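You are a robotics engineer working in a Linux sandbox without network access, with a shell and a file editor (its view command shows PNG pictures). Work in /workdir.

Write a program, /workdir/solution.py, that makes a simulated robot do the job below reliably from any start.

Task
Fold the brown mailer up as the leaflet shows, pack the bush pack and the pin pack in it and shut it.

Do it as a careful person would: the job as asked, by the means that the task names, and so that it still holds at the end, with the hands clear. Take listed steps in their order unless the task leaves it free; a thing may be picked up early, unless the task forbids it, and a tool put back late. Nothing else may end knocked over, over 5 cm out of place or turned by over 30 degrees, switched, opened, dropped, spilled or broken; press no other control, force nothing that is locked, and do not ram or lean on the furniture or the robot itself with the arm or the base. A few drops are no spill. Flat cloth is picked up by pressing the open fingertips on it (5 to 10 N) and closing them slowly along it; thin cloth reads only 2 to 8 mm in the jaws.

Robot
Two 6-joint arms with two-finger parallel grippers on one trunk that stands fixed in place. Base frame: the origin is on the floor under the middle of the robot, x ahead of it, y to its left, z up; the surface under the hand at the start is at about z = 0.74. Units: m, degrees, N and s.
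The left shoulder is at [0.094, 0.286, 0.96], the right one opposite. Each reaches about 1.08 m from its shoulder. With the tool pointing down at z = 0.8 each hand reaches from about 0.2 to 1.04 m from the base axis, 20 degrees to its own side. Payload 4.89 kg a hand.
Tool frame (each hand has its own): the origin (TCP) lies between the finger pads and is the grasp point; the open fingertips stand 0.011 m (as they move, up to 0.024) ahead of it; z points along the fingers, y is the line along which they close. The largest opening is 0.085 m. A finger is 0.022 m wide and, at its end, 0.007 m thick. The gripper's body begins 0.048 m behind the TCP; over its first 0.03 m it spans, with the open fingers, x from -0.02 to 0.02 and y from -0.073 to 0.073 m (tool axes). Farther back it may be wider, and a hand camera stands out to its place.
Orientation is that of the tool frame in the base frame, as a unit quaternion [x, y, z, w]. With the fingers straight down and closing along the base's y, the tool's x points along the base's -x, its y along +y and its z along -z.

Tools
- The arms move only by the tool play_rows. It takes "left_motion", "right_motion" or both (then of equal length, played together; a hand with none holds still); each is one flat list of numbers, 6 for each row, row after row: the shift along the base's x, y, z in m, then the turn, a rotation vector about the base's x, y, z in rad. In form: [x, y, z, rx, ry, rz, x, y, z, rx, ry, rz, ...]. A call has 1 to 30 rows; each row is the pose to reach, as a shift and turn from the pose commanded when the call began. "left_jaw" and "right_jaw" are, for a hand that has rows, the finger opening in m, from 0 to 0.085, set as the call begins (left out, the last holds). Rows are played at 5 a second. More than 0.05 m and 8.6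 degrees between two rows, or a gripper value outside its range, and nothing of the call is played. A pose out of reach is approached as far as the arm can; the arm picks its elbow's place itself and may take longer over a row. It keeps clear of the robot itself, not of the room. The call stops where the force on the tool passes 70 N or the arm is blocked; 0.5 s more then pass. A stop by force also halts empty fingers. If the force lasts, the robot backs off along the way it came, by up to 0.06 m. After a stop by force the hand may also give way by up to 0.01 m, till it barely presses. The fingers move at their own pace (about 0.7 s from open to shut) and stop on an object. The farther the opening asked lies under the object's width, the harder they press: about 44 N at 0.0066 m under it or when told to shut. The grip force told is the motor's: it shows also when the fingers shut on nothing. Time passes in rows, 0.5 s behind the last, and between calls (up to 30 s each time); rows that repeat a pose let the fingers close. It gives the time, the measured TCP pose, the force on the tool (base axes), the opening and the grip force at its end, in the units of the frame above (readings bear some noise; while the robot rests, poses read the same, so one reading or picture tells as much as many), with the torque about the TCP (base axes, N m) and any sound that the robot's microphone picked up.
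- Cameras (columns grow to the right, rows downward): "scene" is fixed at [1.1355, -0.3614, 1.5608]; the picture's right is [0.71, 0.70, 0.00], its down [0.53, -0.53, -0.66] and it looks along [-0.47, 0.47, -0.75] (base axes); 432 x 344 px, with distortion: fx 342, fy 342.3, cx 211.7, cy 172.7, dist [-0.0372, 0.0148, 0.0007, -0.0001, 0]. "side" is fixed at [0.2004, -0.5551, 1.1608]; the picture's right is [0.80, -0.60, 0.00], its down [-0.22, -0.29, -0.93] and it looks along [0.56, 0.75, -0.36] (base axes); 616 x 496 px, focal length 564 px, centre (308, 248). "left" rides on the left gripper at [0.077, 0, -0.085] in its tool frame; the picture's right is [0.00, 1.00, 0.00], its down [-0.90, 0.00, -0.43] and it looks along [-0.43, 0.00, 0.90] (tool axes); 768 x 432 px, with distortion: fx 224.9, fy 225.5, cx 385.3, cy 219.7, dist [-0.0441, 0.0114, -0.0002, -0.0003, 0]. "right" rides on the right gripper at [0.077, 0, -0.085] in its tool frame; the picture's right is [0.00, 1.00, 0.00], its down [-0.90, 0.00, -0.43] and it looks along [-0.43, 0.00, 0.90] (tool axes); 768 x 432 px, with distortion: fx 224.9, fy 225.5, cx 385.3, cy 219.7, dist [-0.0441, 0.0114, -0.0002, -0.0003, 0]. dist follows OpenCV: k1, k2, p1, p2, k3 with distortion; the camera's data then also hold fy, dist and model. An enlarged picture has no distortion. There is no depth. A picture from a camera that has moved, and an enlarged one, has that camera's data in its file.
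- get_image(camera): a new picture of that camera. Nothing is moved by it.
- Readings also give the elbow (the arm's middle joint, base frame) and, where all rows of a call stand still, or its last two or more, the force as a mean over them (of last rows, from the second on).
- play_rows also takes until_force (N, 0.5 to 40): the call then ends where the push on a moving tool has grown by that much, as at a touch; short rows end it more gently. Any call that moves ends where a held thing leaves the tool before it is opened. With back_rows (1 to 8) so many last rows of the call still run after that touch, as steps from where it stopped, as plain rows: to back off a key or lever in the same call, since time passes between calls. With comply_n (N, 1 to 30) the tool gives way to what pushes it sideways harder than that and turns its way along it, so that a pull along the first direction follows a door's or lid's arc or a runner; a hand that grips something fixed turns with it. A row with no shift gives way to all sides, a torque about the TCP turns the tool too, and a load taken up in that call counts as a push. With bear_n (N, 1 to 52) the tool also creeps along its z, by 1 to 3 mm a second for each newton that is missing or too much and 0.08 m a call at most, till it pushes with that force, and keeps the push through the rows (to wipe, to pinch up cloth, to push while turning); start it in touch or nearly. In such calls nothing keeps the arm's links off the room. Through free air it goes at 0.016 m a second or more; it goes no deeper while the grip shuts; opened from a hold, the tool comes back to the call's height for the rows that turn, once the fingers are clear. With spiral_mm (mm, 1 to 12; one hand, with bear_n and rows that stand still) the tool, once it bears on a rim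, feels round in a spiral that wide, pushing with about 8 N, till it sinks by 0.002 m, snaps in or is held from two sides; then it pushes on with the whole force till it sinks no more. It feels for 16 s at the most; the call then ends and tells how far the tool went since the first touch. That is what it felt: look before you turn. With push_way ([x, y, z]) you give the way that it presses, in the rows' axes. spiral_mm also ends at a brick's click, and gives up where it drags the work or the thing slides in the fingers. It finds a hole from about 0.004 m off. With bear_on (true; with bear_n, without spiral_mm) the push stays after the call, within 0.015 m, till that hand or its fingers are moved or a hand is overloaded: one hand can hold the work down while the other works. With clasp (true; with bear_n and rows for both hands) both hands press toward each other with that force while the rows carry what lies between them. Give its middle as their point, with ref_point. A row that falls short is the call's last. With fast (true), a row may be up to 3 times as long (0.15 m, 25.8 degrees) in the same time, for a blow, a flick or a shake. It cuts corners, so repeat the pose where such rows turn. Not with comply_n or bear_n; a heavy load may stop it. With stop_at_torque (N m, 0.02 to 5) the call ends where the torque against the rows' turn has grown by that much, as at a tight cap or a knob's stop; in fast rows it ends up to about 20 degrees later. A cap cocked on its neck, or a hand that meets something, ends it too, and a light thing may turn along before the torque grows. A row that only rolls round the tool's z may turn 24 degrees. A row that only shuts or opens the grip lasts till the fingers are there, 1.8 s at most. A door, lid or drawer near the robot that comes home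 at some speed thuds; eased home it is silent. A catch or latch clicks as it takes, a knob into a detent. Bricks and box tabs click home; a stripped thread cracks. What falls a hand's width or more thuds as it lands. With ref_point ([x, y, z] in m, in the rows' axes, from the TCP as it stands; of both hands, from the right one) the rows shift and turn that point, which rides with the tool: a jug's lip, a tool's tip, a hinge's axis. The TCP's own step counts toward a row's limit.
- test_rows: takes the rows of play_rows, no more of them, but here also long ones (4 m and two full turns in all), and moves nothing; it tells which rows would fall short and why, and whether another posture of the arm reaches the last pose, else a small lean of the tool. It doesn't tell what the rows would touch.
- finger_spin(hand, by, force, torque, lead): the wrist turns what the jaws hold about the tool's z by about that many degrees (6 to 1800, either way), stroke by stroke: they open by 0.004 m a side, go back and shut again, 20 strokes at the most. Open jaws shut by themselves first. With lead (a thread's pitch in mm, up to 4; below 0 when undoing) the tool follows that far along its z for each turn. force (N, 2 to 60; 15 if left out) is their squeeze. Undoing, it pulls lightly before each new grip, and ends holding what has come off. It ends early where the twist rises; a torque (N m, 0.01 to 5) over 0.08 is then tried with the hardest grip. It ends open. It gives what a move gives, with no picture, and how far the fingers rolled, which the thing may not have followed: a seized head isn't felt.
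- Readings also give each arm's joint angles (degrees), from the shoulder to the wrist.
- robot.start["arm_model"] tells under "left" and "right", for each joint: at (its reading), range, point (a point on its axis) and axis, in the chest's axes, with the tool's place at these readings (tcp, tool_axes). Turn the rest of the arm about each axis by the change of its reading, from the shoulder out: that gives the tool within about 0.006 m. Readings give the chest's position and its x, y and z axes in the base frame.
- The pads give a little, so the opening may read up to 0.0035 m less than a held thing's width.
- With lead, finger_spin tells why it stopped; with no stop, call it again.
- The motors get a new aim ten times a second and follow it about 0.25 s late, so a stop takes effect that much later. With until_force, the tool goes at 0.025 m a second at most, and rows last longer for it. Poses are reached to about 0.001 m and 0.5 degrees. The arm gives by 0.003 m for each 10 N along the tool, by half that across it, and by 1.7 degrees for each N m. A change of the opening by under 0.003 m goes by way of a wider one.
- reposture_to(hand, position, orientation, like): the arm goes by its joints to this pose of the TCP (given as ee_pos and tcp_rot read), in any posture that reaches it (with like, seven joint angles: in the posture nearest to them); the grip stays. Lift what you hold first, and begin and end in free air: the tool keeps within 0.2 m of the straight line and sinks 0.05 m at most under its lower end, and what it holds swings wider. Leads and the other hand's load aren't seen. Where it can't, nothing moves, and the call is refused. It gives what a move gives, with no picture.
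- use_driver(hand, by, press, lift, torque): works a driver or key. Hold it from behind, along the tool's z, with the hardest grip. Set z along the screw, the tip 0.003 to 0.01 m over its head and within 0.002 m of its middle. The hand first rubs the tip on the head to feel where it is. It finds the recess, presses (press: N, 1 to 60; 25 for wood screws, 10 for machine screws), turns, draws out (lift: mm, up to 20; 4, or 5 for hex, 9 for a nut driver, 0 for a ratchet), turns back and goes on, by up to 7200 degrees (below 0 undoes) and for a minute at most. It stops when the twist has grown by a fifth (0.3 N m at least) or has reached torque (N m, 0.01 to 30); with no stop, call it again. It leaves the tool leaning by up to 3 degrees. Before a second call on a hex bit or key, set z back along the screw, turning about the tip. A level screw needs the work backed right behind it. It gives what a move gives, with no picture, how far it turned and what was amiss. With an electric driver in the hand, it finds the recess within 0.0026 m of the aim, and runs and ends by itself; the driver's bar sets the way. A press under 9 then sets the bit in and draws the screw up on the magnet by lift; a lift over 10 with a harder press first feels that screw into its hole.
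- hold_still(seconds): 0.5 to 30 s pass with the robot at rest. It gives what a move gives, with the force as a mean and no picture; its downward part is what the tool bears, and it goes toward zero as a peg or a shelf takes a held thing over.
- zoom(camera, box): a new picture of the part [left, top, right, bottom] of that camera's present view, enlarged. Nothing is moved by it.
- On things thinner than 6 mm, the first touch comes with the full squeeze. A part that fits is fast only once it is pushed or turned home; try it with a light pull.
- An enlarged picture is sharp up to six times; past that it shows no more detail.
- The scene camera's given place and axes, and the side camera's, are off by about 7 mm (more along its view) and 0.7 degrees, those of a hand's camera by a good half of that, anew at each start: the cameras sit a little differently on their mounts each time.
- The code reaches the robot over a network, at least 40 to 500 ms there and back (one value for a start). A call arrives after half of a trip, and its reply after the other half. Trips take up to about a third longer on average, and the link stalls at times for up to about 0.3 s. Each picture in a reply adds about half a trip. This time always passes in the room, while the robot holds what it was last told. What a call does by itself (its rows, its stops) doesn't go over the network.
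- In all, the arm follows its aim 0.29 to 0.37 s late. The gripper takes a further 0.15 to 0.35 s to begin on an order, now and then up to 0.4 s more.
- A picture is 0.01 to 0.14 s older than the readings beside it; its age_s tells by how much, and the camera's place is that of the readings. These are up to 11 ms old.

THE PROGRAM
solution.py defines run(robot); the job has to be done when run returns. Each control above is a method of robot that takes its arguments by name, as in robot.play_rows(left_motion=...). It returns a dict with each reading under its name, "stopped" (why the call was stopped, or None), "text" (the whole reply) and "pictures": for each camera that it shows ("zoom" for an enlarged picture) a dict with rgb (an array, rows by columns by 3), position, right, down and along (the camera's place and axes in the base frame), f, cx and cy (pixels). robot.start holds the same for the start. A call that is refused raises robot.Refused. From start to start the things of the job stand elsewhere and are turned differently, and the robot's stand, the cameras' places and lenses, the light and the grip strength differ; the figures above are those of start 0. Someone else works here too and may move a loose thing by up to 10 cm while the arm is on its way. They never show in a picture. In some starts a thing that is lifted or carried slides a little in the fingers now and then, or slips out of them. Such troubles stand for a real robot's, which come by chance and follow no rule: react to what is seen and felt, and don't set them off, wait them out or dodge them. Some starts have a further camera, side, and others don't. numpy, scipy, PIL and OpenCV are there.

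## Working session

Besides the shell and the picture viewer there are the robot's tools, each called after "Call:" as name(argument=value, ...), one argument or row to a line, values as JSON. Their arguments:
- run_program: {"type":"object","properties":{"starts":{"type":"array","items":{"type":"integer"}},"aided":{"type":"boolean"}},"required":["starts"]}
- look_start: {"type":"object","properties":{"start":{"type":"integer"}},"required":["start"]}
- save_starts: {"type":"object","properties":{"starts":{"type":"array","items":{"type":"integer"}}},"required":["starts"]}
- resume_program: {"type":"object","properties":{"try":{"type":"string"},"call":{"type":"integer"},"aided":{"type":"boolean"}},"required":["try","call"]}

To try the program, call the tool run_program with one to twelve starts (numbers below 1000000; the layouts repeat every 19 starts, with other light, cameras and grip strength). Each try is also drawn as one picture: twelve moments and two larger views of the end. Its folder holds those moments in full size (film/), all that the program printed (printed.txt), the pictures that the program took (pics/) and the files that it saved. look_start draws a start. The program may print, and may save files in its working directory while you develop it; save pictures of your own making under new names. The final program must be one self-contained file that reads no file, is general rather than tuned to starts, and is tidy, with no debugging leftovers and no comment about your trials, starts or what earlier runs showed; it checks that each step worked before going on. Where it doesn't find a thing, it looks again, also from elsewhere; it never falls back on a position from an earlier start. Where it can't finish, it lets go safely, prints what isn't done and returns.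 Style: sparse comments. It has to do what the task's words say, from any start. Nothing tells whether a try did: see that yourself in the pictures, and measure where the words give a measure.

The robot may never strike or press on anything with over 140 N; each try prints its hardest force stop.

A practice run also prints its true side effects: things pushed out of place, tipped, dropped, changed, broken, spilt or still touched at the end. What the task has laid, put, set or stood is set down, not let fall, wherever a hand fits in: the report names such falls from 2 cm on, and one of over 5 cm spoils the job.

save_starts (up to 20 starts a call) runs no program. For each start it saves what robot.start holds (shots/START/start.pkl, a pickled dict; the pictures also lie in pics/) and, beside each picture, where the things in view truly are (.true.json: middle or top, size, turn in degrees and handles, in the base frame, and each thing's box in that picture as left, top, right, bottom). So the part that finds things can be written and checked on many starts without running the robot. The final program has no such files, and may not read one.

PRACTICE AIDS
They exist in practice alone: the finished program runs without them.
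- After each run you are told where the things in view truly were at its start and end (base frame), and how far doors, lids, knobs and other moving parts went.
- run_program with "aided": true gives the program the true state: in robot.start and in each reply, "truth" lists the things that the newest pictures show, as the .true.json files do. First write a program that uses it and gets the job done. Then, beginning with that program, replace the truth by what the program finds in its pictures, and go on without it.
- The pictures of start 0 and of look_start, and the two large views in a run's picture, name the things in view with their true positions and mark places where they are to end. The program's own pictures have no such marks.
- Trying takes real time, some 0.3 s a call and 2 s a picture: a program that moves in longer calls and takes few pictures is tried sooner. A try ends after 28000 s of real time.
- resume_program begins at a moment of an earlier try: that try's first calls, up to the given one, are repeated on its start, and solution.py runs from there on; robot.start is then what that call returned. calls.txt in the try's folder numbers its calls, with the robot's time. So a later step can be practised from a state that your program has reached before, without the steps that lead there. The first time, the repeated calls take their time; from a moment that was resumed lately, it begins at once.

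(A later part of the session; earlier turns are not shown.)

```bash
cd /workdir; python3 dev/lg.py 033_start234 138 200 | cut -c1-200; echo; python3 dev/lg.py 033_start229 150 185 | grep -A14 raise_side | head -18 | cut -c1-200
```

```text
138 photograph bw=83 fw=90 lbe=-24 lfe=-19 rbe=88 rfe=92  
139 # look 0.569,0.000,-90.2 err -0.5,0.2,-0.2 q 1.00 bw=93/84 fw=89/87 rbe=90/90 rfe=90/90
140 hold   l p-56,-52,59 F-1,-0,0 g3.0 
143 pinch_front  bro[.569,-.001,.742] -90 r p56,-52,61 F0,1,-1 g2.8 
146 drag  bro[.569,-.082,.742] -90 t1 r p138,-51,60 F0,-0,1 g2.8 
148 # look 0.569,-0.083,-90.0 err 0.6,0.3,0.0 q 0.94 bw=93/84 fw=89/87
150 ear lbe=152 bro[.57,-.082,.742] -91 t1 l p-74,21,29 F-2,-0,0 g0.0 
151 ear*hold bw=81 bro[.57,-.082,.742] -90 t1 r p54,-52,60 F1,1,2 g2.8 
152 ear lbe=88 bro[.569,-.082,.742] -90 t1 
154 ear lfe=155  
155 ear*hold   r p54,-52,60 F0,-1,2 g2.8 
156 ear lfe=90  
158 # look 0.569,-0.082,-89.9 err 0.5,-0.1,0.1 q 0.98 bw=93/82 fw=89/89 lbe=90/90 lfe=90/90
160 nudge_back_wall bw=93 fw=93 llw=6 l=3 bro[.569,-.082,.743] -90 t3 
161 nudge_back_wall fw=91 llw=2 bro[.569,-.082,.742] -90 t1 
162 nudge_back_wall bw=91 l=1  
164 # look 0.569,-0.083,-89.9 err 0.5,0.2,0.1 q 0.96 bw=91/91 fw=89/89
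166 raise_side bw=89 liw=4 low=84 lwt=5 bro[.57,-.082,.742] -90 t1 
167 raise_side lbe=90 liw=30 low=90 lwt=66 bro[.569,-.082,.742] -90 t2 
168 raise_side liw=12 low=49 lwt=32  
169 roll_side lbe=88 low=69 lwt=35  
170 roll_side lbe=90 liw=15 low=90 lwt=46  
171 roll_side liw=44 lwt=66  l p-71,-11,74 F-3,-0,2 g38.5 
172 latch_side liw=74 lwt=76 bro[.569,-.082,.742] -90 t1 
173 latch_side liw=101 lwt=63 bro[.57,-.081,.744] -90 t2 
174 latch_side liw=119 lwt=61 row=2 bro[.571,-.08,.748] -90 t4 l p-86,-10,38 F-2,1,-6 g10.0 
175 latch_side  bro[.57,-.082,.743] -90 t2 l p-86,-11,30 F-2,1,0 g9.1 
176 latch_side liw=110 lwt=59 bro[.57,-.08,.744] -90 t3 
177 latch_side lwt=50 row=25 bro[.572,-.064,.781] -88 t26 l p-84,-12,100 F12,0,-14 g30.4 e1,-1,-4 
178 latch_side liw=122 row=22 bro[.572,-.067,.776] -88 t22 l p-85,-11,91 F3,-2,-4 g28.8 
179 latch_side liw=116 lwt=63 row=17 bro[.572,-.071,.769] -89 t18 l p-86,-10,78 F-3,1,-3 g24.8 
180 latch_side liw=98 low=88 lwt=55 row=20 rwt=5 bro[.571,-.058,.811] -88 t34 l p-78,-12,148 F16,-3,-20 g32.8 e6,-1,-5 
181 photograph fw=89 liw=70 lwt=35 rfe=90 riw=4 row=18 bro[.569,-.056,.795] -90 t28 
183 photograph lbe=88  
185 photograph  bro[.57,-.056,.795] -90 t28 
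186 # look 0.569,-0.083,-89.9 err 26.5,-0.8,0.1 q 0.37,0.25,0.20,0.46,0.11,0.15,0.53,0.50,0.18 bw=91/91 fw=89/89 low=0/2 lr=0/0 liw=0/0
187 back_off  bro[.569,-.056,.795] -90 t28 
188 back_off   l p-484,-22,291 F0,0,-0 g85.2 e-2,-4,1 
189 back_off bw=87 riw=1 row=8 rwt=1 bro[.573,-.069,.741] -94 r p54,-52,60 F-1,-0,-0 g14.8 
190 back_off   r p77,-52,127 F0,-0,0 g14.8 
191 back_off   r p77,-51,299 F1,-0,0 g14.8 
192 back_off   r p317,-18,292 F-0,0,-0 g14.8 

164 raise_side bw=89 bro[.57,-.081,.742] -90 
165 raise_side lbe=89 liw=5 low=83 lwt=5  
166 raise_side liw=12 low=90 lwt=82 bro[.569,-.081,.742] -90 t1 
167 raise_side liw=2 low=49 lwt=40 bro[.57,-.081,.742] -90 
168 roll_side lbe=87 low=69 lwt=42 bro[.57,-.081,.742] -90 t1 
169 roll_side lbe=90 low=90 lwt=55 bro[.57,-.081,.742] -90 
170 roll_side liw=8 lwt=99  
171 latch_side liw=50 bro[.569,-.081,.742] -90 
172 latch_side lfe=89 liw=66 lwt=95 bro[.569,-.08,.742] -90 t1 l p-78,-11,34 F3,-0,0 g25.9 
173 latch_side bw=87 liw=108 lwt=72 bro[.57,-.08,.743] -90 t1 l p-86,-11,38 F0,-1,-3 g9.7 
174 latch_side  bro[.57,-.081,.742] -90 t1 l p-85,-11,35 F-2,-3,11 g9.7 e-0,0,6 
175 latch_side liw=101 lwt=78 bro[.57,-.081,.742] -90 
176 latch_side  bro[.569,-.081,.742] -90 
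177 latch_side  bro[.57,-.081,.742] -90 
178 latch_side liw=85 lwt=94 bro[.569,-.081,.742] -90 l p-83,-11,85 F-0,-0,18 g0.0 e1,0,8 heard: click
181 # look 0.569,-0.081,-90.0 err -0.4,-0.3,0.0 q 0.93 bw=90/88 fw=88/89 low=90/90 lr=90/90 liw=90/90
182 hold  bro[.57,-.081,.742] -90 r p54,-51,58 F-0,-1,1 g2.6 
183 pinch_front  bro[.569,-.081,.742] -90 
```

```bash
cd /workdir; for r in 240 229; do grep -n "put_in\|take:" runs/033_start$r/log.txt | cut -d: -f2- | sed -E 's/ [a-z]+=-?[0-9]+//g; s/fill\///; s/pack\///' | awk '$1>230 && $1<300' | cut -c1-210; echo; done; python3 dev/lg.py 033_start231 228 252 | cut -c1-170; python3 dev/lg.py 033_start240 33 64 b | cut -c1-120
```

```text
287 650s put/take: |r p474.1,129.5,55.7 F0.4,-0.5,0.4 g70.5 e-0.8,-0.1,1.8 
288 652s put/take: |r p476.9,130.2,27.3 F0.1,0.1,0.2 g70.5 e2.0,0.6,-1.6 
289 654s put/take: pin[0.84, -0.397, 0.748] 166.0 t0 |r p477.0,130.1,27.6 F-0.7,0.4,0.6 g44.2 e2.1,0.5,-1.3 
290 655s put/take: pin[0.84, -0.397, 0.759] 166.0 t0 |r p476.2,130.5,38.4 F-1.1,-1.2,-1.3 g44.2 e1.3,0.9,-2.5 
291 659s put/put_in: pin[0.676, -0.093, 0.764] 90.0 t0 |r p172.9,-33.9,43.1 F-0.6,0.2,-0.9 g44.2 e-2.1,1.1,-0.8 
292 663s put/put_in: bro[0.712, 0.081, 0.741] -89.0 t0 pin[0.714, 0.082, 0.751] 88.0 t0 |r p0.2,-0.5,53.4 F-0.5,0.1,-0.3 g0.0 e0.2,-0.5,1.5 !! stopped in row 15 (right hand): the held thing left the tool; the c
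293 664s put/put_in: |r p0.3,-0.5,51.2 F-0.2,0.2,0.1 g0.0 e0.3,-0.5,-0.7 
294 665s put/put_in: |r p0.8,-33.6,111.3 F0.2,-0.5,0.6 g0.0 e0.8,1.4,-0.6 
295 667s put/put_in: |r p111.4,-71.8,220.6 F-0.0,0.2,-0.3 g0.0 e1.4,-1.8,-1.3 

257 603s put/take: |r p455.6,166.6,53.7 F0.2,-1.1,0.2 g70.2 e0.0,-0.7,-0.2 
258 605s put/take: |r p455.7,166.9,28.8 F0.0,0.4,0.2 g70.2 e0.1,-0.4,-0.1 
259 607s put/take: pin[0.832, -0.376, 0.748] 149.0 t0 |r p455.5,166.8,28.8 F-0.3,0.0,-0.4 g44.1 e-0.1,-0.5,-0.1 
260 608s put/take: pin[0.832, -0.376, 0.759] 149.0 t0 |r p455.5,166.7,40.4 F-0.0,-0.3,-1.8 g44.1 e-0.1,-0.6,-0.5 
261 612s put/put_in: pin[0.691, -0.184, 0.748] 108.0 t0 |r p175.3,-35.4,43.5 F-1.1,-0.8,-0.4 g0.0 e0.3,-0.4,-0.4 !! stopped in row 12 (right hand): the held thing left the tool; the commanded pose is now the me
262 613s put/put_in: |r p175.3,-35.4,43.5 F0.1,1.0,0.0 g0.0 e0.3,-0.4,-0.4 
263 614s put/put_in: |r p110.5,-70.0,221.5 F-0.0,-0.5,0.4 g0.0 e0.5,-0.0,-0.4 
281 639s put/take: |r p265.0,27.3,53.3 F0.1,-0.3,-0.3 g69.8 e0.1,-0.4,-0.6 
282 640s put/take: |r p264.7,27.9,28.8 F0.2,0.3,-0.3 g69.8 e-0.2,0.2,-0.1 
283 643s put/take: pin[0.69, -0.184, 0.748] 108.0 t0 |r p264.8,27.9,28.9 F-0.3,-0.4,-0.4 g44.6 e-0.1,0.2,-0.0 
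284 644s put/take: pin[0.69, -0.184, 0.76] 108.0 t0 |r p264.6,27.2,40.9 F-0.6,0.5,-0.8 g44.6 e-0.3,-0.5,-0.0 
285 646s put/put_in: pin[0.627, -0.095, 0.759] 90.0 t1 |r p175.3,-35.1,44.0 F-0.4,0.2,-1.7 g43.9 e0.3,-0.1,0.1 
286 649s put/put_in: pin[0.66, 0.081, 0.766] 90.0 t1 |r p-0.5,-1.2,51.5 F0.0,0.0,-1.9 g43.9 e-0.5,-1.2,-0.4 
287 652s put/put_in: bro[0.662, 0.08, 0.741] -90.0 t0 pin[0.661, 0.081, 0.751] 90.0 t0 |r p-0.6,0.2,36.1 F-0.9,0.1,0.4 g43.9 e-0.6,0.2,6.2 !! stopped in row 11 (right hand): the force on the tool changed by as 
288 654s put/put_in: bro[0.663, 0.08, 0.741] -89.0 t0 pin[0.662, 0.081, 0.751] 91.0 t0 |r p-0.5,0.1,36.1 F0.6,-0.4,1.5 g51.2 e-0.5,0.1,-0.0 
289 656s put/put_in: |r p-0.4,-35.0,111.4 F0.2,-0.2,0.0 g51.2 e-0.4,-0.0,-0.5 
290 657s put/put_in: |r p110.6,-70.4,221.3 F-0.9,0.2,-0.3 g51.2 e0.6,-0.4,-0.6 
299 673s put/take: |l p-363.6,171.9,52.2 F0.2,0.1,-0.6 g80.9 e0.1,-0.6,-0.0 

228 wing bw=91 fw=90 lfe=89 liw=86 llw=95 l=-2 rbe=90 rfe=89 riw=86 rlw=92 row=90 rwt=95  
230 # look 0.710,0.080,-89.7 err 0.2,0.1,0.3 q 0.92 bw=89/91 fw=89/87 lw=94/94
231 tuck_flap lwt=93  
232 tuck_flap bw=86 tf=20 bro[.711,.08,.743] -90 l p-14,55,199 F1,-1,1 g3.1 
233 tuck_flap bw=84 l=-40 tf=95 bro[.709,.08,.742] -90 t1 l p-14,99,154 F2,2,6 g2.9 e1,1,5 
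234 tuck_flap l=-19 tf=49  l p-14,81,187 F-0,2,3 g2.9 
235 tuck_flap  bro[.71,.08,.742] -90 t1 
238 # look 0.710,0.080,-89.8 err -0.2,0.2,0.2 q 0.81 bw=89/84 fw=89/87 f=-15/-15 l=-19/-19
238 # RETRY fold the flap
240 tuck_flap bw=91 l=-14 tf=33 bro[.709,.08,.742] -90 t1 l p-15,56,207 F-0,5,15 g3.7 e0,2,8 
241 tuck_flap bw=85 l=-49 tf=104  l p-15,99,151 F0,-0,4 g2.8 
242 tuck_flap bw=91 l=-35 tf=60 bro[.708,.08,.742] -90 t1 l p-15,81,191 F-0,3,6 g3.2 e-0,0,5 
243 tuck_flap l=-25 tf=57 bro[.709,.08,.742] -90 t1 
245 photograph  bro[.71,.08,.742] -90 t1 
246 # look 0.710,0.080,-89.7 err 0.0,0.1,0.3 q 0.94 bw=89/90 fw=89/87 f=58/58 l=-25/-25
248 leave_side rwt=93 bro[.709,.08,.741] -90 
250 photograph low=90  
252 # look 0.710,0.080,-89.8 err 0.3,1.0,0.2 q 0.98 bw=89/91 fw=89/88
33 # pin pack 0.78 0.840,-0.397,-14 err 1
36 # bush pack 0.95 0.756,0.190,42 err 1
38 # bush pack 0.66 0.754,0.188,42 err 2
42 take  bus[.756,.188,.759] -138 
43 shift_pack  bus[.77,.228,.748] -138 LEFT 
49 # bush pack 0.89 0.770,0.229,42 err 1
49 # RETRY set the bush pack aside
52 # bush pack 0.91 0.770,0.229,42 err 1
54 # bush pack 0.64 0.768,0.227,42 err 2
58 take  bus[.77,.228,.76] -138 
59 shift_pack  bus[.8,.322,.749] -138 
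60 shift_pack  bus[.8,.322,.748] -138 
64 # bush pack 0.87 0.800,0.321,42 err 1
```

```bash
cd /workdir; ls; ls src dev; wc -l src/*.py; cat src/a_arms.py
```

```text
dev
pics
runs
shots
solution.py
src
start0
dev:
dbg.py
ds.py
e1.py
e10.py
e11.py
e12.py
e13.py
e2.py
e3.py
e4.py
e5.py
e6.py
e7.py
e8.py
e9.py
ed.py
edge0.py
k1.py
k2.py
k3.py
lg.py
lib0.py
lib1.py
mk.sh
mk_mock.py
mka.sh
mkd.sh
mkf.sh
mock.py
mounts.pkl
p1.py
p2.py
p3.py
p4.py
p5.py
p6.py
pr.py
t.py
t1.py
t2.py
t3.py
t4.py
t5.py
t6.py
t7.py
vis.py

src:
a_arms.py
b_see.py
c_job.py
c_job_031.py
d_aided.py
d_job.py
e_aided.py
e_probe.py
f_run.py
g_dev.py
log.py
  200 src/a_arms.py
  272 src/b_see.py
  315 src/c_job.py
  308 src/c_job_031.py
  126 src/d_aided.py
  367 src/d_job.py
   12 src/e_aided.py
   32 src/e_probe.py
   17 src/f_run.py
   30 src/g_dev.py
   38 src/log.py
 1717 total
"""Folds the brown mailer, packs it and shuts it.

Poses are 4x4 matrices in the base frame (m). Places on the mailer are in mm in its own frame:
origin in the middle of its floor, X toward its right side wall, Y toward the lid, Z up.
"""
import re
from contextlib import suppress

import cv2
import numpy as np
from scipy.spatial.transform import Rotation

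X, Y, Z = np.eye(3)
TABLE = 0.74
HANDS = ('left', 'right')
OTHER = {'left': 'right', 'right': 'left'}
SIDE = {'left': 1, 'right': -1}
DOWN = np.diag([-1.0, 1.0, -1.0])


class Trouble(Exception):
    pass


class Stopped(Trouble):
    pass


# ---------------------------------------------------------------- geometry

def unit(v):
    return np.asarray(v, float) / np.linalg.norm(v)


def cs(deg):
    return np.cos(np.radians(deg)), np.sin(np.radians(deg))


def span(a, b, step=8):
    return np.linspace(a, b, int(np.ceil(abs(b - a) / step)) + 1)


def rot(axis, deg):
    return Rotation.from_rotvec(unit(axis) * np.radians(deg)).as_matrix()


def pose(p, R=np.eye(3)):
    T = np.eye(4)
    T[:3, :3], T[:3, 3] = R, p
    return T


def on_table(x, y, yaw):
    return pose([x, y, TABLE], rot(Z, yaw))


def yaw_of(T):
    return np.degrees(np.arctan2(T[1, 0], T[0, 0]))


def frame(z, x):
    z = unit(z)
    x = unit(np.asarray(x, float) - np.dot(x, z) * z)
    return np.column_stack([x, np.cross(z, x), z])


def turn(A, B):
    return Rotation.from_matrix(B[:3, :3] @ A[:3, :3].T).as_rotvec()


def apart(A, B):
    return np.linalg.norm(A[:3, 3] - B[:3, 3]), np.degrees(np.linalg.norm(turn(A, B)))


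def blend(A, B, t):
    R = Rotation.from_rotvec(t * turn(A, B)).as_matrix() @ A[:3, :3]
    return pose(A[:3, 3] + t * (B[:3, 3] - A[:3, 3]), R)


def between(A, B, t):
    """Blends lean and roll separately, so that the wrist never rolls through its dead zone."""
    def split(T):
        axis = np.cross(-Z, T[:3, 2])
        lean = axis / max(np.linalg.norm(axis), 1e-9) * np.arccos(np.clip(-T[2, 2], -1, 1))
        return np.r_[T[:3, 3], lean, yaw_of(Rotation.from_rotvec(-lean).as_matrix() @ T[:3, :3] @ DOWN)]
    p = (1 - t) * split(A) + t * split(B)
    return pose(p[:3], Rotation.from_rotvec(p[3:6]).as_matrix() @ rot(Z, p[6]) @ DOWN)


def point(M, p):
    return M[:3, :3] @ np.r_[p, 0][:3] / 1000 + M[:3, 3]


def lift(T, mm):
    return pose([0, 0, mm / 1000]) @ T


def shift(M, T, mm):
    return pose(M[:3, :3] @ mm / 1000) @ T


def tip_depth(gap):
    return np.sqrt(57.5 ** 2 - (gap / 2 - 5.7) ** 2) - 33.2


def tool(M, tip, up, camera, gap=0, touch=None, y=0):
    """The TCP pose that puts the fingertips at tip; with touch, their corner meets a face with that normal."""
    R = frame(-np.asarray(up, float), camera)
    reach = np.array([0, y, tip_depth(gap)])
    if touch is not None:
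        reach[:2] -= np.array([10, 6.5]) * np.tanh(6 * (R.T @ touch)[:2])
    return M @ pose((np.asarray(tip, float) - R @ reach) / 1000, R)


def viewpoint(target, offset, roll=0):
    """The TCP pose from which the hand camera, at target + offset, sees the target beside the fingers."""
    R = frame(-np.asarray(offset, float), rot(Z, roll) @ -X) @ rot(Y, 8)
    return pose(np.add(target, offset) - R @ [0.077, 0, -0.085], R)


def reach(hand, p):
    return np.hypot(p[0] - 0.06, p[1] - 0.42 * SIDE[hand])


HOME = {h: pose([0.55, 0.4 * SIDE[h], 1.03], DOWN) for h in HANDS}


# ---------------------------------------------------------------- arms

class Arms:
    def __init__(self, robot):
        self.robot = robot
        self.last = robot.start
        self.aim = {h: self.at(h) for h in HANDS}
        self.heard = ''

    def at(self, hand):
        return pose(self.last[hand + '_ee_pos'], Rotation.from_quat(self.last[hand + '_tcp_rot']).as_matrix())

    def force(self, hand):
        return np.array(self.last[hand + '_wrist_force'])

    def gap(self, hand):
        return 1000 * self.last[hand + '_finger_gap']

    def wait(self, seconds):
        self.last = self.robot.hold_still(seconds=seconds)

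    def play(self, rows, jaws, options):
        """Plays up to 30 rows; returns how many are done with, or None after a wanted touch."""
        args = {h + '_jaw': gap / 1000 for h, gap in jaws.items()}
        for h, poses in rows.items():
            steps = [np.r_[T[:3, 3] - self.aim[h][:3, 3], turn(self.aim[h], T)] for T in poses]
            args[h + '_motion'] = np.round(np.ravel(steps), 6).tolist()
        self.last = self.robot.play_rows(**args, **options)
        text, count = self.last['text'], len(next(iter(rows.values())))
        self.heard += ' '.join(line for line in text.split('\n') if 'heard' in line)
        if not self.last['stopped'] and 'out of reach' not in text:
            self.aim.update({h: poses[-1] for h, poses in rows.items()})
            return count
        if "on the row's line" in text:
            for h, poses in rows.items():
                way, here = [self.aim[h]] + poses, self.at(h)
                passed = [blend(A, B, t) for A, B in zip(way, way[1:]) for t in np.linspace(0, 1, 21)]
                self.aim[h] = min(passed, key=lambda T: np.dot(apart(T, here), [1, 0.001]))
            return None
        self.aim.update({h: self.at(h) for h in rows})
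        if 'left the tool' in text:
            return min(int(re.search(r'row (\d+)', text).group(1)), count) - 1
        raise Stopped(self.last['stopped'] or 'a pose is out of reach')

    def go(self, paths, jaws=None, step=40, turn_step=8, hold=0, **options):
        """Moves the hands together through their poses, by at most step mm and turn_step degrees a row."""
        jaws = jaws or {}
        paths = {h: p if isinstance(p, list) else [p] for h, p in paths.items()}
        while True:
            legs = max(len(p) for p in paths.values())
            ways = {h: [self.aim[h]] + p + p[-1:] * (legs - len(p)) for h, p in paths.items()}
            rows = {h: [] for h in ways}
            for i in range(legs):
                count = 1
                for way in ways.values():
                    leg = [between(way[i], way[i + 1], t) for t in np.linspace(0, 1, 7)]
                    length, angle = 6 * np.max([apart(A, B) for A, B in zip(leg, leg[1:])], 0)
                    count = max(count, int(np.ceil(max(1000 * length / step, angle / turn_step) - 1e-6)))
                for h, way in ways.items():
                    rows[h] += [between(way[i], way[i + 1], (j + 1) / count) for j in range(count)]
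            rows = {h: r + r[-1:] * hold for h, r in rows.items()}
            done = self.play({h: r[:30] for h, r in rows.items()}, jaws, options)
            if done is None:
                return
            paths, jaws, hold = {h: r[done:] for h, r in rows.items()}, {}, 0
            if not all(paths.values()):
                return

    def move(self, hand, path, jaw=None, **options):
        self.go({hand: path}, {} if jaw is None else {hand: jaw}, **options)

    def jaw(self, hand, gap, rows=4):
        self.move(hand, [self.aim[hand]] * rows, gap)
```

```bash
cd /workdir; cat src/c_job.py
```

```text
# ---------------------------------------------------------------- hand movements

def along(angle):
    """The direction of the lid, or of its flap, at that angle forward of upright."""
    c, s = cs(angle)
    return np.array([0, -s, c])


def on_lid(angle, r=99.4):
    return np.array([0, 51.5, 59.6]) + r * along(angle)


class Moves(Arms):
    """Single hand movements on the mailer at self.M. The left hand works at its -X side, the right at +X."""

    def press(self, hand, T, gap, sink=7, high=60):
        self.move(hand, [lift(T, high), lift(T, 8)], gap)
        self.move(hand, lift(T, -sink), step=4, hold=1)

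    def slide(self, goal, spots):
        M = self.M
        base = blend(M, goal, 0.5)[:3, :3].T
        grips = {h: tool(np.eye(4), [*p, 3], base @ [-0.1, 0.3 * SIDE[h], 1], base @ -X, touch=Z)
                 for h, p in spots.items()}

        def path(*stations):
            return {h: [lift(T @ grip, z) for T, z in stations] for h, grip in grips.items()}
        self.go({**HOME, **path((M, 120), (M, 8))}, dict.fromkeys(grips, 0))
        self.go(path((M, -4.5)), step=4, hold=1)
        self.go(path(*[(blend(M, goal, t), -4.5) for t in np.linspace(0.1, 1, 10)]), step=12, turn_step=5, hold=1)
        self.go(path((goal, 50)), step=20)
        self.M = goal

    def carry(self, hand, goal):
        """Takes the blank by its upright lid flap and slides it to the goal."""
        grip = tool(np.eye(4), [0, 55, 185], Z, -X, 3)
        M, T = self.M, self.M @ grip
        self.move(hand, lift(T, 55), 85)
        self.move(hand, T, step=20)
        self.jaw(hand, 0, 5)
        self.move(hand, [lift(blend(M, goal, t) @ grip, 1) for t in np.linspace(0.1, 1, 10)],
                  step=20, turn_step=6, hold=1)
        self.jaw(hand, 60, 3)
        self.move(hand, lift(self.aim[hand], 45))
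        self.M = goal

    def overbend(self, arc, start, top, away):
        """The left hand folds a wall well past upright, so that it springs back to upright."""
        self.move('left', [arc(a) for a in span(start, 143, 5)], step=10, hold=1)
        self.move('left', [arc((143 + top) / 2), lift(arc(top), -12)], step=3)
        self.wait(8)
        self.move('left', arc(143), step=4)
        self.move('left', [arc(a) for a in np.r_[span(143, 100), span(96, 80, 2), 70, 65]])
        holder = self.aim['right']
        self.go({'left': [arc(65, 40), lift(arc(65, 70), 60), lift(arc(65, 70), 170)],
                 'right': [lift(holder, 30), shift(self.M, holder, away), lift(shift(self.M, holder, away), 110)]})

    def back_wall(self):
        M = self.M

        def at(a, r, x, tilt, slant, back):
            c, s = cs(a)
            u, out = np.array([0, c, s]), np.array([0, s, -c])
            up = unit(-X * cs(tilt)[0] + out * cs(tilt)[1] + slant * u)
            return tool(M, np.array([x, 51.5, 1.5]) + r * u + 1.5 * out + back * up, up, out, touch=out)

        def wing(a, back=0):
            return at(a, 112, np.interp(a, [0, 50], [-98, -76]), np.interp(a, [0, 90], [-24, 32]), 0.8, back)

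        def wall(a, back=0):
            return at(a, 49, np.interp(a, [70, 125], [-60, -22]), np.interp(a, [36, 143], [10, 60]),
                      np.interp(a, [36, 143], [0.9, 0.4]), back)
        holder, under = tool(M, [20, -20, 3], Z, -Y, 75), lift(wing(0), -24)
        outside = shift(M, under, [-40, 35, 0])
        self.move('left', [lift(outside, 90), outside, under], 0)
        self.press('right', holder, 75)
        self.move('left', [wing(a) for a in span(0, 88, 5)], step=15, hold=1)
        self.move('left', [wing(a) for a in span(88, 30)] + [wing(30, 30), wall(30, 40), wall(30)])
        self.move('right', [lift(holder, 20), lift(holder, 50)], step=20)
        self.press('right', tool(M, [15, -98, 3], [0, -0.8, 1], -Y, 75, touch=Z), 75, high=50)
        self.overbend(wall, 30, 153, [0, -40, 100])

    def front_wall(self):
        M = self.M

        def wall(a, back=0):
            c, s = cs(a)
            u, out = np.array([0, -c, s]), np.array([0, -s, -c])
            c, s = cs(np.interp(a, [0, 70, 146], [40, 42, 75]))
            up = unit([np.interp(a, [0, 90], [0, -0.45]), -c, s])
            tip = np.array([np.interp(a, [70, 130], [62, 45]), -51.5, 1.5]) + 49 * u + 1.5 * out + back * up
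            return tool(M, tip, up, [0, -s, -c], touch=out)
        self.press('right', tool(M, [146, 12, 3], [0, -0.27, 1], -Y, 85, touch=Z), 85, sink=10, high=130)
        under = lift(wall(0), -18)
        outside = shift(M, under, [0, -24, 0])
        self.move('left', [lift(outside, 90), outside, under], 0)
        self.overbend(wall, 0, 150, [30, -20, 130])

    def pinch_front(self, hand):
        sx = -SIDE[hand]
        T = tool(self.M, [sx * 48, -51.5, 36], [sx * 0.35, 0, 1], sx * X, 3)
        self.move(hand, [lift(T, 110), lift(T, 45)], 40)
        self.move(hand, T, step=15)
        self.jaw(hand, 0)

    def leave_front(self, hand):
        T = self.aim[hand]
        self.jaw(hand, 40, 3)
        self.move(hand, [lift(T, 60), lift(T, 130), HOME[hand]])

    def drag(self, hand, goal):
        self.move(hand, goal @ np.linalg.inv(self.M) @ self.aim[hand], step=15, hold=1)
        self.M = goal

    def ear(self, hand, sy, top=156):
        M, sx = self.M, -SIDE[hand]

        def arc(a):
            c, s = cs(a)
            u, out = np.array([sx * c, -sy * s, 0]), np.array([sx * s, sy * c, 0])
            up = [sx, -0.25 * np.clip((a - 30) / 60, 0, 1) * (sy > 0), 0.75]
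            return tool(M, np.array([sx * 85, sy * 51.5, 20]) + 36 * u + 1.5 * out, up, -Y, touch=out)

        def clear(T):
            return shift(M, T, [sx * 50, 0, 20])
        self.move(hand, [lift(clear(arc(-60)), 70), clear(arc(-60)), arc(-60)], 0)
        self.move(hand, [arc(a) for a in span(-60, top)], hold=1)
        self.wait(5)
        self.move(hand, [arc(a) for a in np.r_[span(top, 100, 10), span(96, 76, 4)]]
                  + [clear(arc(76)), lift(clear(arc(76)), 70)])

    def nudge_back_wall(self, hand):
        sx = -SIDE[hand]

        def at(x, y):
            return tool(self.M, [sx * x, y, 118], [sx, 0, 0.7], -Y, touch=Y)
        self.move(hand, [at(170, 20), at(170, 100), at(110, 100)], 0)
        self.move(hand, at(110, 36), step=8, hold=1)
        self.move(hand, at(110, 62), step=3)
        self.move(hand, [at(110, 75), at(170, 75)])

    def raise_side(self, hand):
        M, sx = self.M, -SIDE[hand]
        ahead = np.interp(M[0, 3], [0.57, 0.67], [38, 55])

        def at(outer, inner):
            k = outer + inner
            u = [np.array([sx * cs(a)[0], 0, cs(a)[1]]) for a in (outer, outer + inner / 2, k)]
            out = np.array([sx * cs(k)[1], 0, -cs(k)[0]])
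            tip = np.array([sx * 88, np.interp(k, [40, 120], [-36, -10]), 1.5])
            tip += 58 * u[0] + 7 * u[1] + 40 * u[2] + 1.5 * out
            az, el = cs(np.interp(k, [0, 90, 180], [ahead, 35, 15])), cs(np.interp(k, [0, 90, 180], [22, 30, 55]))
            up = [sx * az[0] * el[0], -az[1] * el[0], el[1]]
            return tool(M, tip, up, -Y - Z * np.interp(k, [0, 90], [1, 0]), touch=out)
        under = lift(at(0, 0), -22)
        outside = shift(M, under, [0, -35, 0])
        self.move(hand, [lift(outside, 70), outside, under], 0)
        self.move(hand, [at(a, 0) for a in span(0, 88, 4)], hold=1)
        self.move(hand, [at(90, a) for a in span(0, 100, 6)], hold=1)
        self.move(hand, [at(90, 60), at(90, 20), at(70, 20), at(50, 20), at(35, 20)])

    def over_side(self, hand, x, z, gap):
        return tool(self.M, [-SIDE[hand] * x, -8, z], [0, -0.12, 1], -Y, gap)

    def roll_side(self, hand):
        """Forks the creased side and rolls its inner wall down into the box."""
        M, sx = self.M, -SIDE[hand]

        def fork(a, elevation):
            c, s = cs(a)
            up = np.array([sx * cs(elevation)[0], -0.12, cs(elevation)[1]])
            outer_finger = np.sign(frame(-up, -Y)[:, 1] @ (sx * X - Z))
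            tip = [sx * (88 + 48 * c + 1.5 * s), -8, 1.5 + 48 * s - 1.5 * c]
            return tool(M, tip, up, -Y, 38, y=19 * outer_finger)
        self.move(hand, [shift(M, fork(35, 28), [sx * 40, 0, 15]), fork(35, 28)], 38)
        self.move(hand, [fork(a, 28 + (a - 35) * 0.3) for a in span(35, 90, 5)], hold=1)
        self.move(hand, [fork(90, e) for e in span(45, 88, 5)], hold=1)

    def latch_side(self, hand):
        """Squeezes the double wall together and presses its tab down into the slot."""
        def at(x, z, gap):
            return self.over_side(hand, x, z, gap)
        self.move(hand, at(71, 11, 38), step=5, hold=1)
        self.move(hand, [at(79, 11, 24)] * 3, 24)
        self.move(hand, [at(85, z, 10) for z in (11, 12, 13, 14, 15, 15)], 7)
        self.move(hand, at(85, 5, 10), step=2, hold=1)
        self.move(hand, [at(85, 9, 24)] * 3, 24)
        self.move(hand, at(85, 80, 24), step=20)
        self.move(hand, [at(84, 80, 0)] * 3 + [at(84, 66, 0)], 0)
        self.move(hand, at(84, 53.5, 0), step=3, hold=2)
        self.move(hand, at(84, 130, 0))

    def wing(self, hand):
        M, sx = self.M, -SIDE[hand]
        up = np.array([sx, 0, 0.75])
        front_finger = np.sign(frame(-up, Z)[:, 1] @ -Y)

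        def arc(a):
            c, s = cs(a)
            out, r = np.array([sx * s, c, 0]), np.interp(a, [50, 90], [40, 33])
            tip = np.array([sx * (77 + r * c), 52.5 - r * s, 112]) + 1.5 * out
            return tool(M, tip, up, Z, 40, touch=out, y=20 * front_finger)

        def jaws(x, y, gap):
            return tool(M, [sx * x, y, 106], up, Z, gap)
        start = shift(M, arc(-20), [sx * 50, 0, 20])
        self.move(hand, [lift(start, 90), start, arc(-20)], 40)
        self.move(hand, [arc(a) for a in span(-20, 90)] + [jaws(55, 42, 40)], step=12, hold=1)
        self.move(hand, [jaws(55, 48, 12)] * 4, 12)
        self.wait(3)
        self.move(hand, [jaws(55, 42, 40)] * 4, 40)
        self.move(hand, jaws(95, 42, 40), step=8)
        self.move(hand, [jaws(150, 42, 40), lift(jaws(170, 42, 40), 100)])

    def pinch_side(self, hand):
        def at(out, gap):
            return tool(self.M, np.array([-SIDE[hand] * 85, -22, 38]) + out * along(24), along(24), -Y, gap)
        self.move(hand, [at(110, 32), at(40, 32)], 32)
        self.move(hand, at(0, 32), step=15)
        self.move(hand, [at(0, 10)] * 4, 0)

    def leave_side(self, hand):
        T = self.aim[hand]
        self.jaw(hand, 32, 3)
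        self.move(hand, [T @ pose([0, 0, -0.05]), T @ pose([0, 0, -0.1])])

    def tuck_flap(self, hand):
        sx = -SIDE[hand]

        def fork(lid, flap, gap=3, out=0):
            u = along(lid + flap)
            return tool(self.M, on_lid(lid) + sx * 15 * X + (18 + out) * u, u, sx * X, gap)
        self.move(hand, [lift(fork(-8, 24, 50), 70), fork(-8, 24, 50)], 50)
        self.move(hand, [fork(-8, 24)] * 4, 0)
        self.move(hand, [fork(-8 - 44 * t, 24 + 76 * t) for t in np.linspace(0, 1, 20)], hold=10)
        self.move(hand, [fork(-52 + 24 * t, 100 - 48 * t) for t in np.linspace(0, 1, 12)], hold=1)
        self.move(hand, [fork(-28, 53, 30)] * 3, 30)
        self.move(hand, fork(-28, 53, 30, 60))

    def lid_forward(self, hand):
        sx = -SIDE[hand]

        def at(a, x=55):
            out = along(a - 90)
            return tool(self.M, on_lid(a, 85) + sx * x * X + 1.5 * out, [sx, 0, 0.7], -Y, touch=out)
        self.move(hand, [lift(at(-50, 130), 100), at(-50, 130), at(-50)], 0)
        self.move(hand, [at(a) for a in span(-50, 25, 6)], hold=1)
        self.move(hand, [at(a) for a in span(25, -15, 4)] + [at(-15, 130), lift(at(-15, 130), 120)])

    def backstop(self, hand):
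        sx = -SIDE[hand]

        def at(x, y, z):
            return tool(self.M, [sx * x, y, z], [sx, 0.4, 0.8], -Y, touch=Y)
        self.move(hand, [shift(self.M, self.aim[hand], [sx * 90, 0, 0]), at(150, 75, 70), at(25, 75, 28)], 0)
        self.move(hand, at(25, 53, 28), step=6)

    def shut(self, hand, rest):
        """Keeps the flap bent between the open jaws while they bring the lid down, then presses the lid home."""
        M, sx, other = self.M, -SIDE[hand], OTHER[hand]
        lean = max(rest, 0)

        def push(flap):
            tip = on_lid(rest) + 38 * along(rest + flap) + 1.5 * along(rest + flap - 90) - 25 * along(lean + 90)
            return tool(M, tip - sx * 10 * X, along(lean), sx * X, 50)

        def straddle(lid, flap, tilt):
            corner = on_lid(lid) + 1.5 * (along(lid - 90) + along(lid + flap - 90)) / (1 + cs(flap)[0])
            legs = np.column_stack([along(lid), along(lid + flap)])[1:]
            r = np.linalg.solve(legs, 34 * along(tilt + 90)[1:])[0]
            return tool(M, corner - r * along(lid) + 17 * along(tilt + 90) - sx * 10 * X, along(tilt), sx * X, 34)

        def above(y, z, gap):
            return tool(M, [-sx * 10, y, z], Z, sx * X, gap)
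        self.move(hand, [lift(push(25), 60), push(25)], 50)
        self.move(hand, [push(a) for a in span(25, 110, 6)], hold=1)
        self.move(hand, [straddle(rest, 120, lean)] * 4, 34)
        self.leave_side(other)
        self.backstop(other)
        self.move(hand, [straddle(a, 120, np.interp(a, [rest, 62], [lean, 35])) for a in span(rest, 62, 3)], hold=1)
        self.move(hand, [straddle(62 + 10 * t, 120 - 20 * t, 35 - 35 * t) for t in np.linspace(0, 1, 11)], hold=1)
        self.move(hand, [above(-45, 82, 60)] * 3, 60)
        self.move(hand, above(-45, 60, 60), step=4, hold=1)
        self.move(hand, above(-45, 85, 60), step=10)
        self.move(hand, [above(-35, 85, 0)] * 4, 0)
        self.move(hand, above(-35, 56, 0), step=4, hold=10)
        self.move(hand, above(-35, 70, 0), step=3)

        def front(y, z):
            return tool(M, [-sx * 25, y, z], [0, -0.35, 1], sx * X, touch=-Y)
        self.move(hand, [front(-78, 80), front(-78, 48)], step=15)
        self.move(hand, front(-51, 48), step=4, hold=3)
        self.move(hand, front(-66, 48), step=4)
        T = self.aim[other]
        self.go({hand: [front(-70, 120), above(-35, 200, 0)],
                 other: [shift(M, T, [-sx * 130, 12, 40]), shift(M, T, [-sx * 150, -60, 150])]})

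    def put_in(self, hand, width, floor, middle):
        """Carries the held pack low to the box, over its front corner, and sets it down inside."""
        M, sx = self.M, -SIDE[hand]
        camera = X * np.sign(self.aim[hand][:3, 0] @ M[:3, 0] or 1)

        def at(x, y, z):
            return tool(M, [x, y, z], Z, camera, width)
        self.move(hand, at(sx * 175, -35, 22), step=30, turn_step=6)
        if self.gap(hand) > width - 8:
            self.move(hand, [at(sx * 165, -35, 80), at(middle, -35, 80), at(middle, -8, 74), at(middle, 0, floor + 27)],
                      step=25, hold=1)
            if self.gap(hand) > width - 8:
                self.move(hand, at(middle, 0, floor + 5), step=2, until_force=4)
                self.jaw(hand, width + 7, 3)
            self.move(hand, [at(middle, -4, 65), at(middle, -35, 90)], step=25)
        self.move(hand, [lift(self.aim[hand], 40), at(sx * 110, -70, 200)])
```

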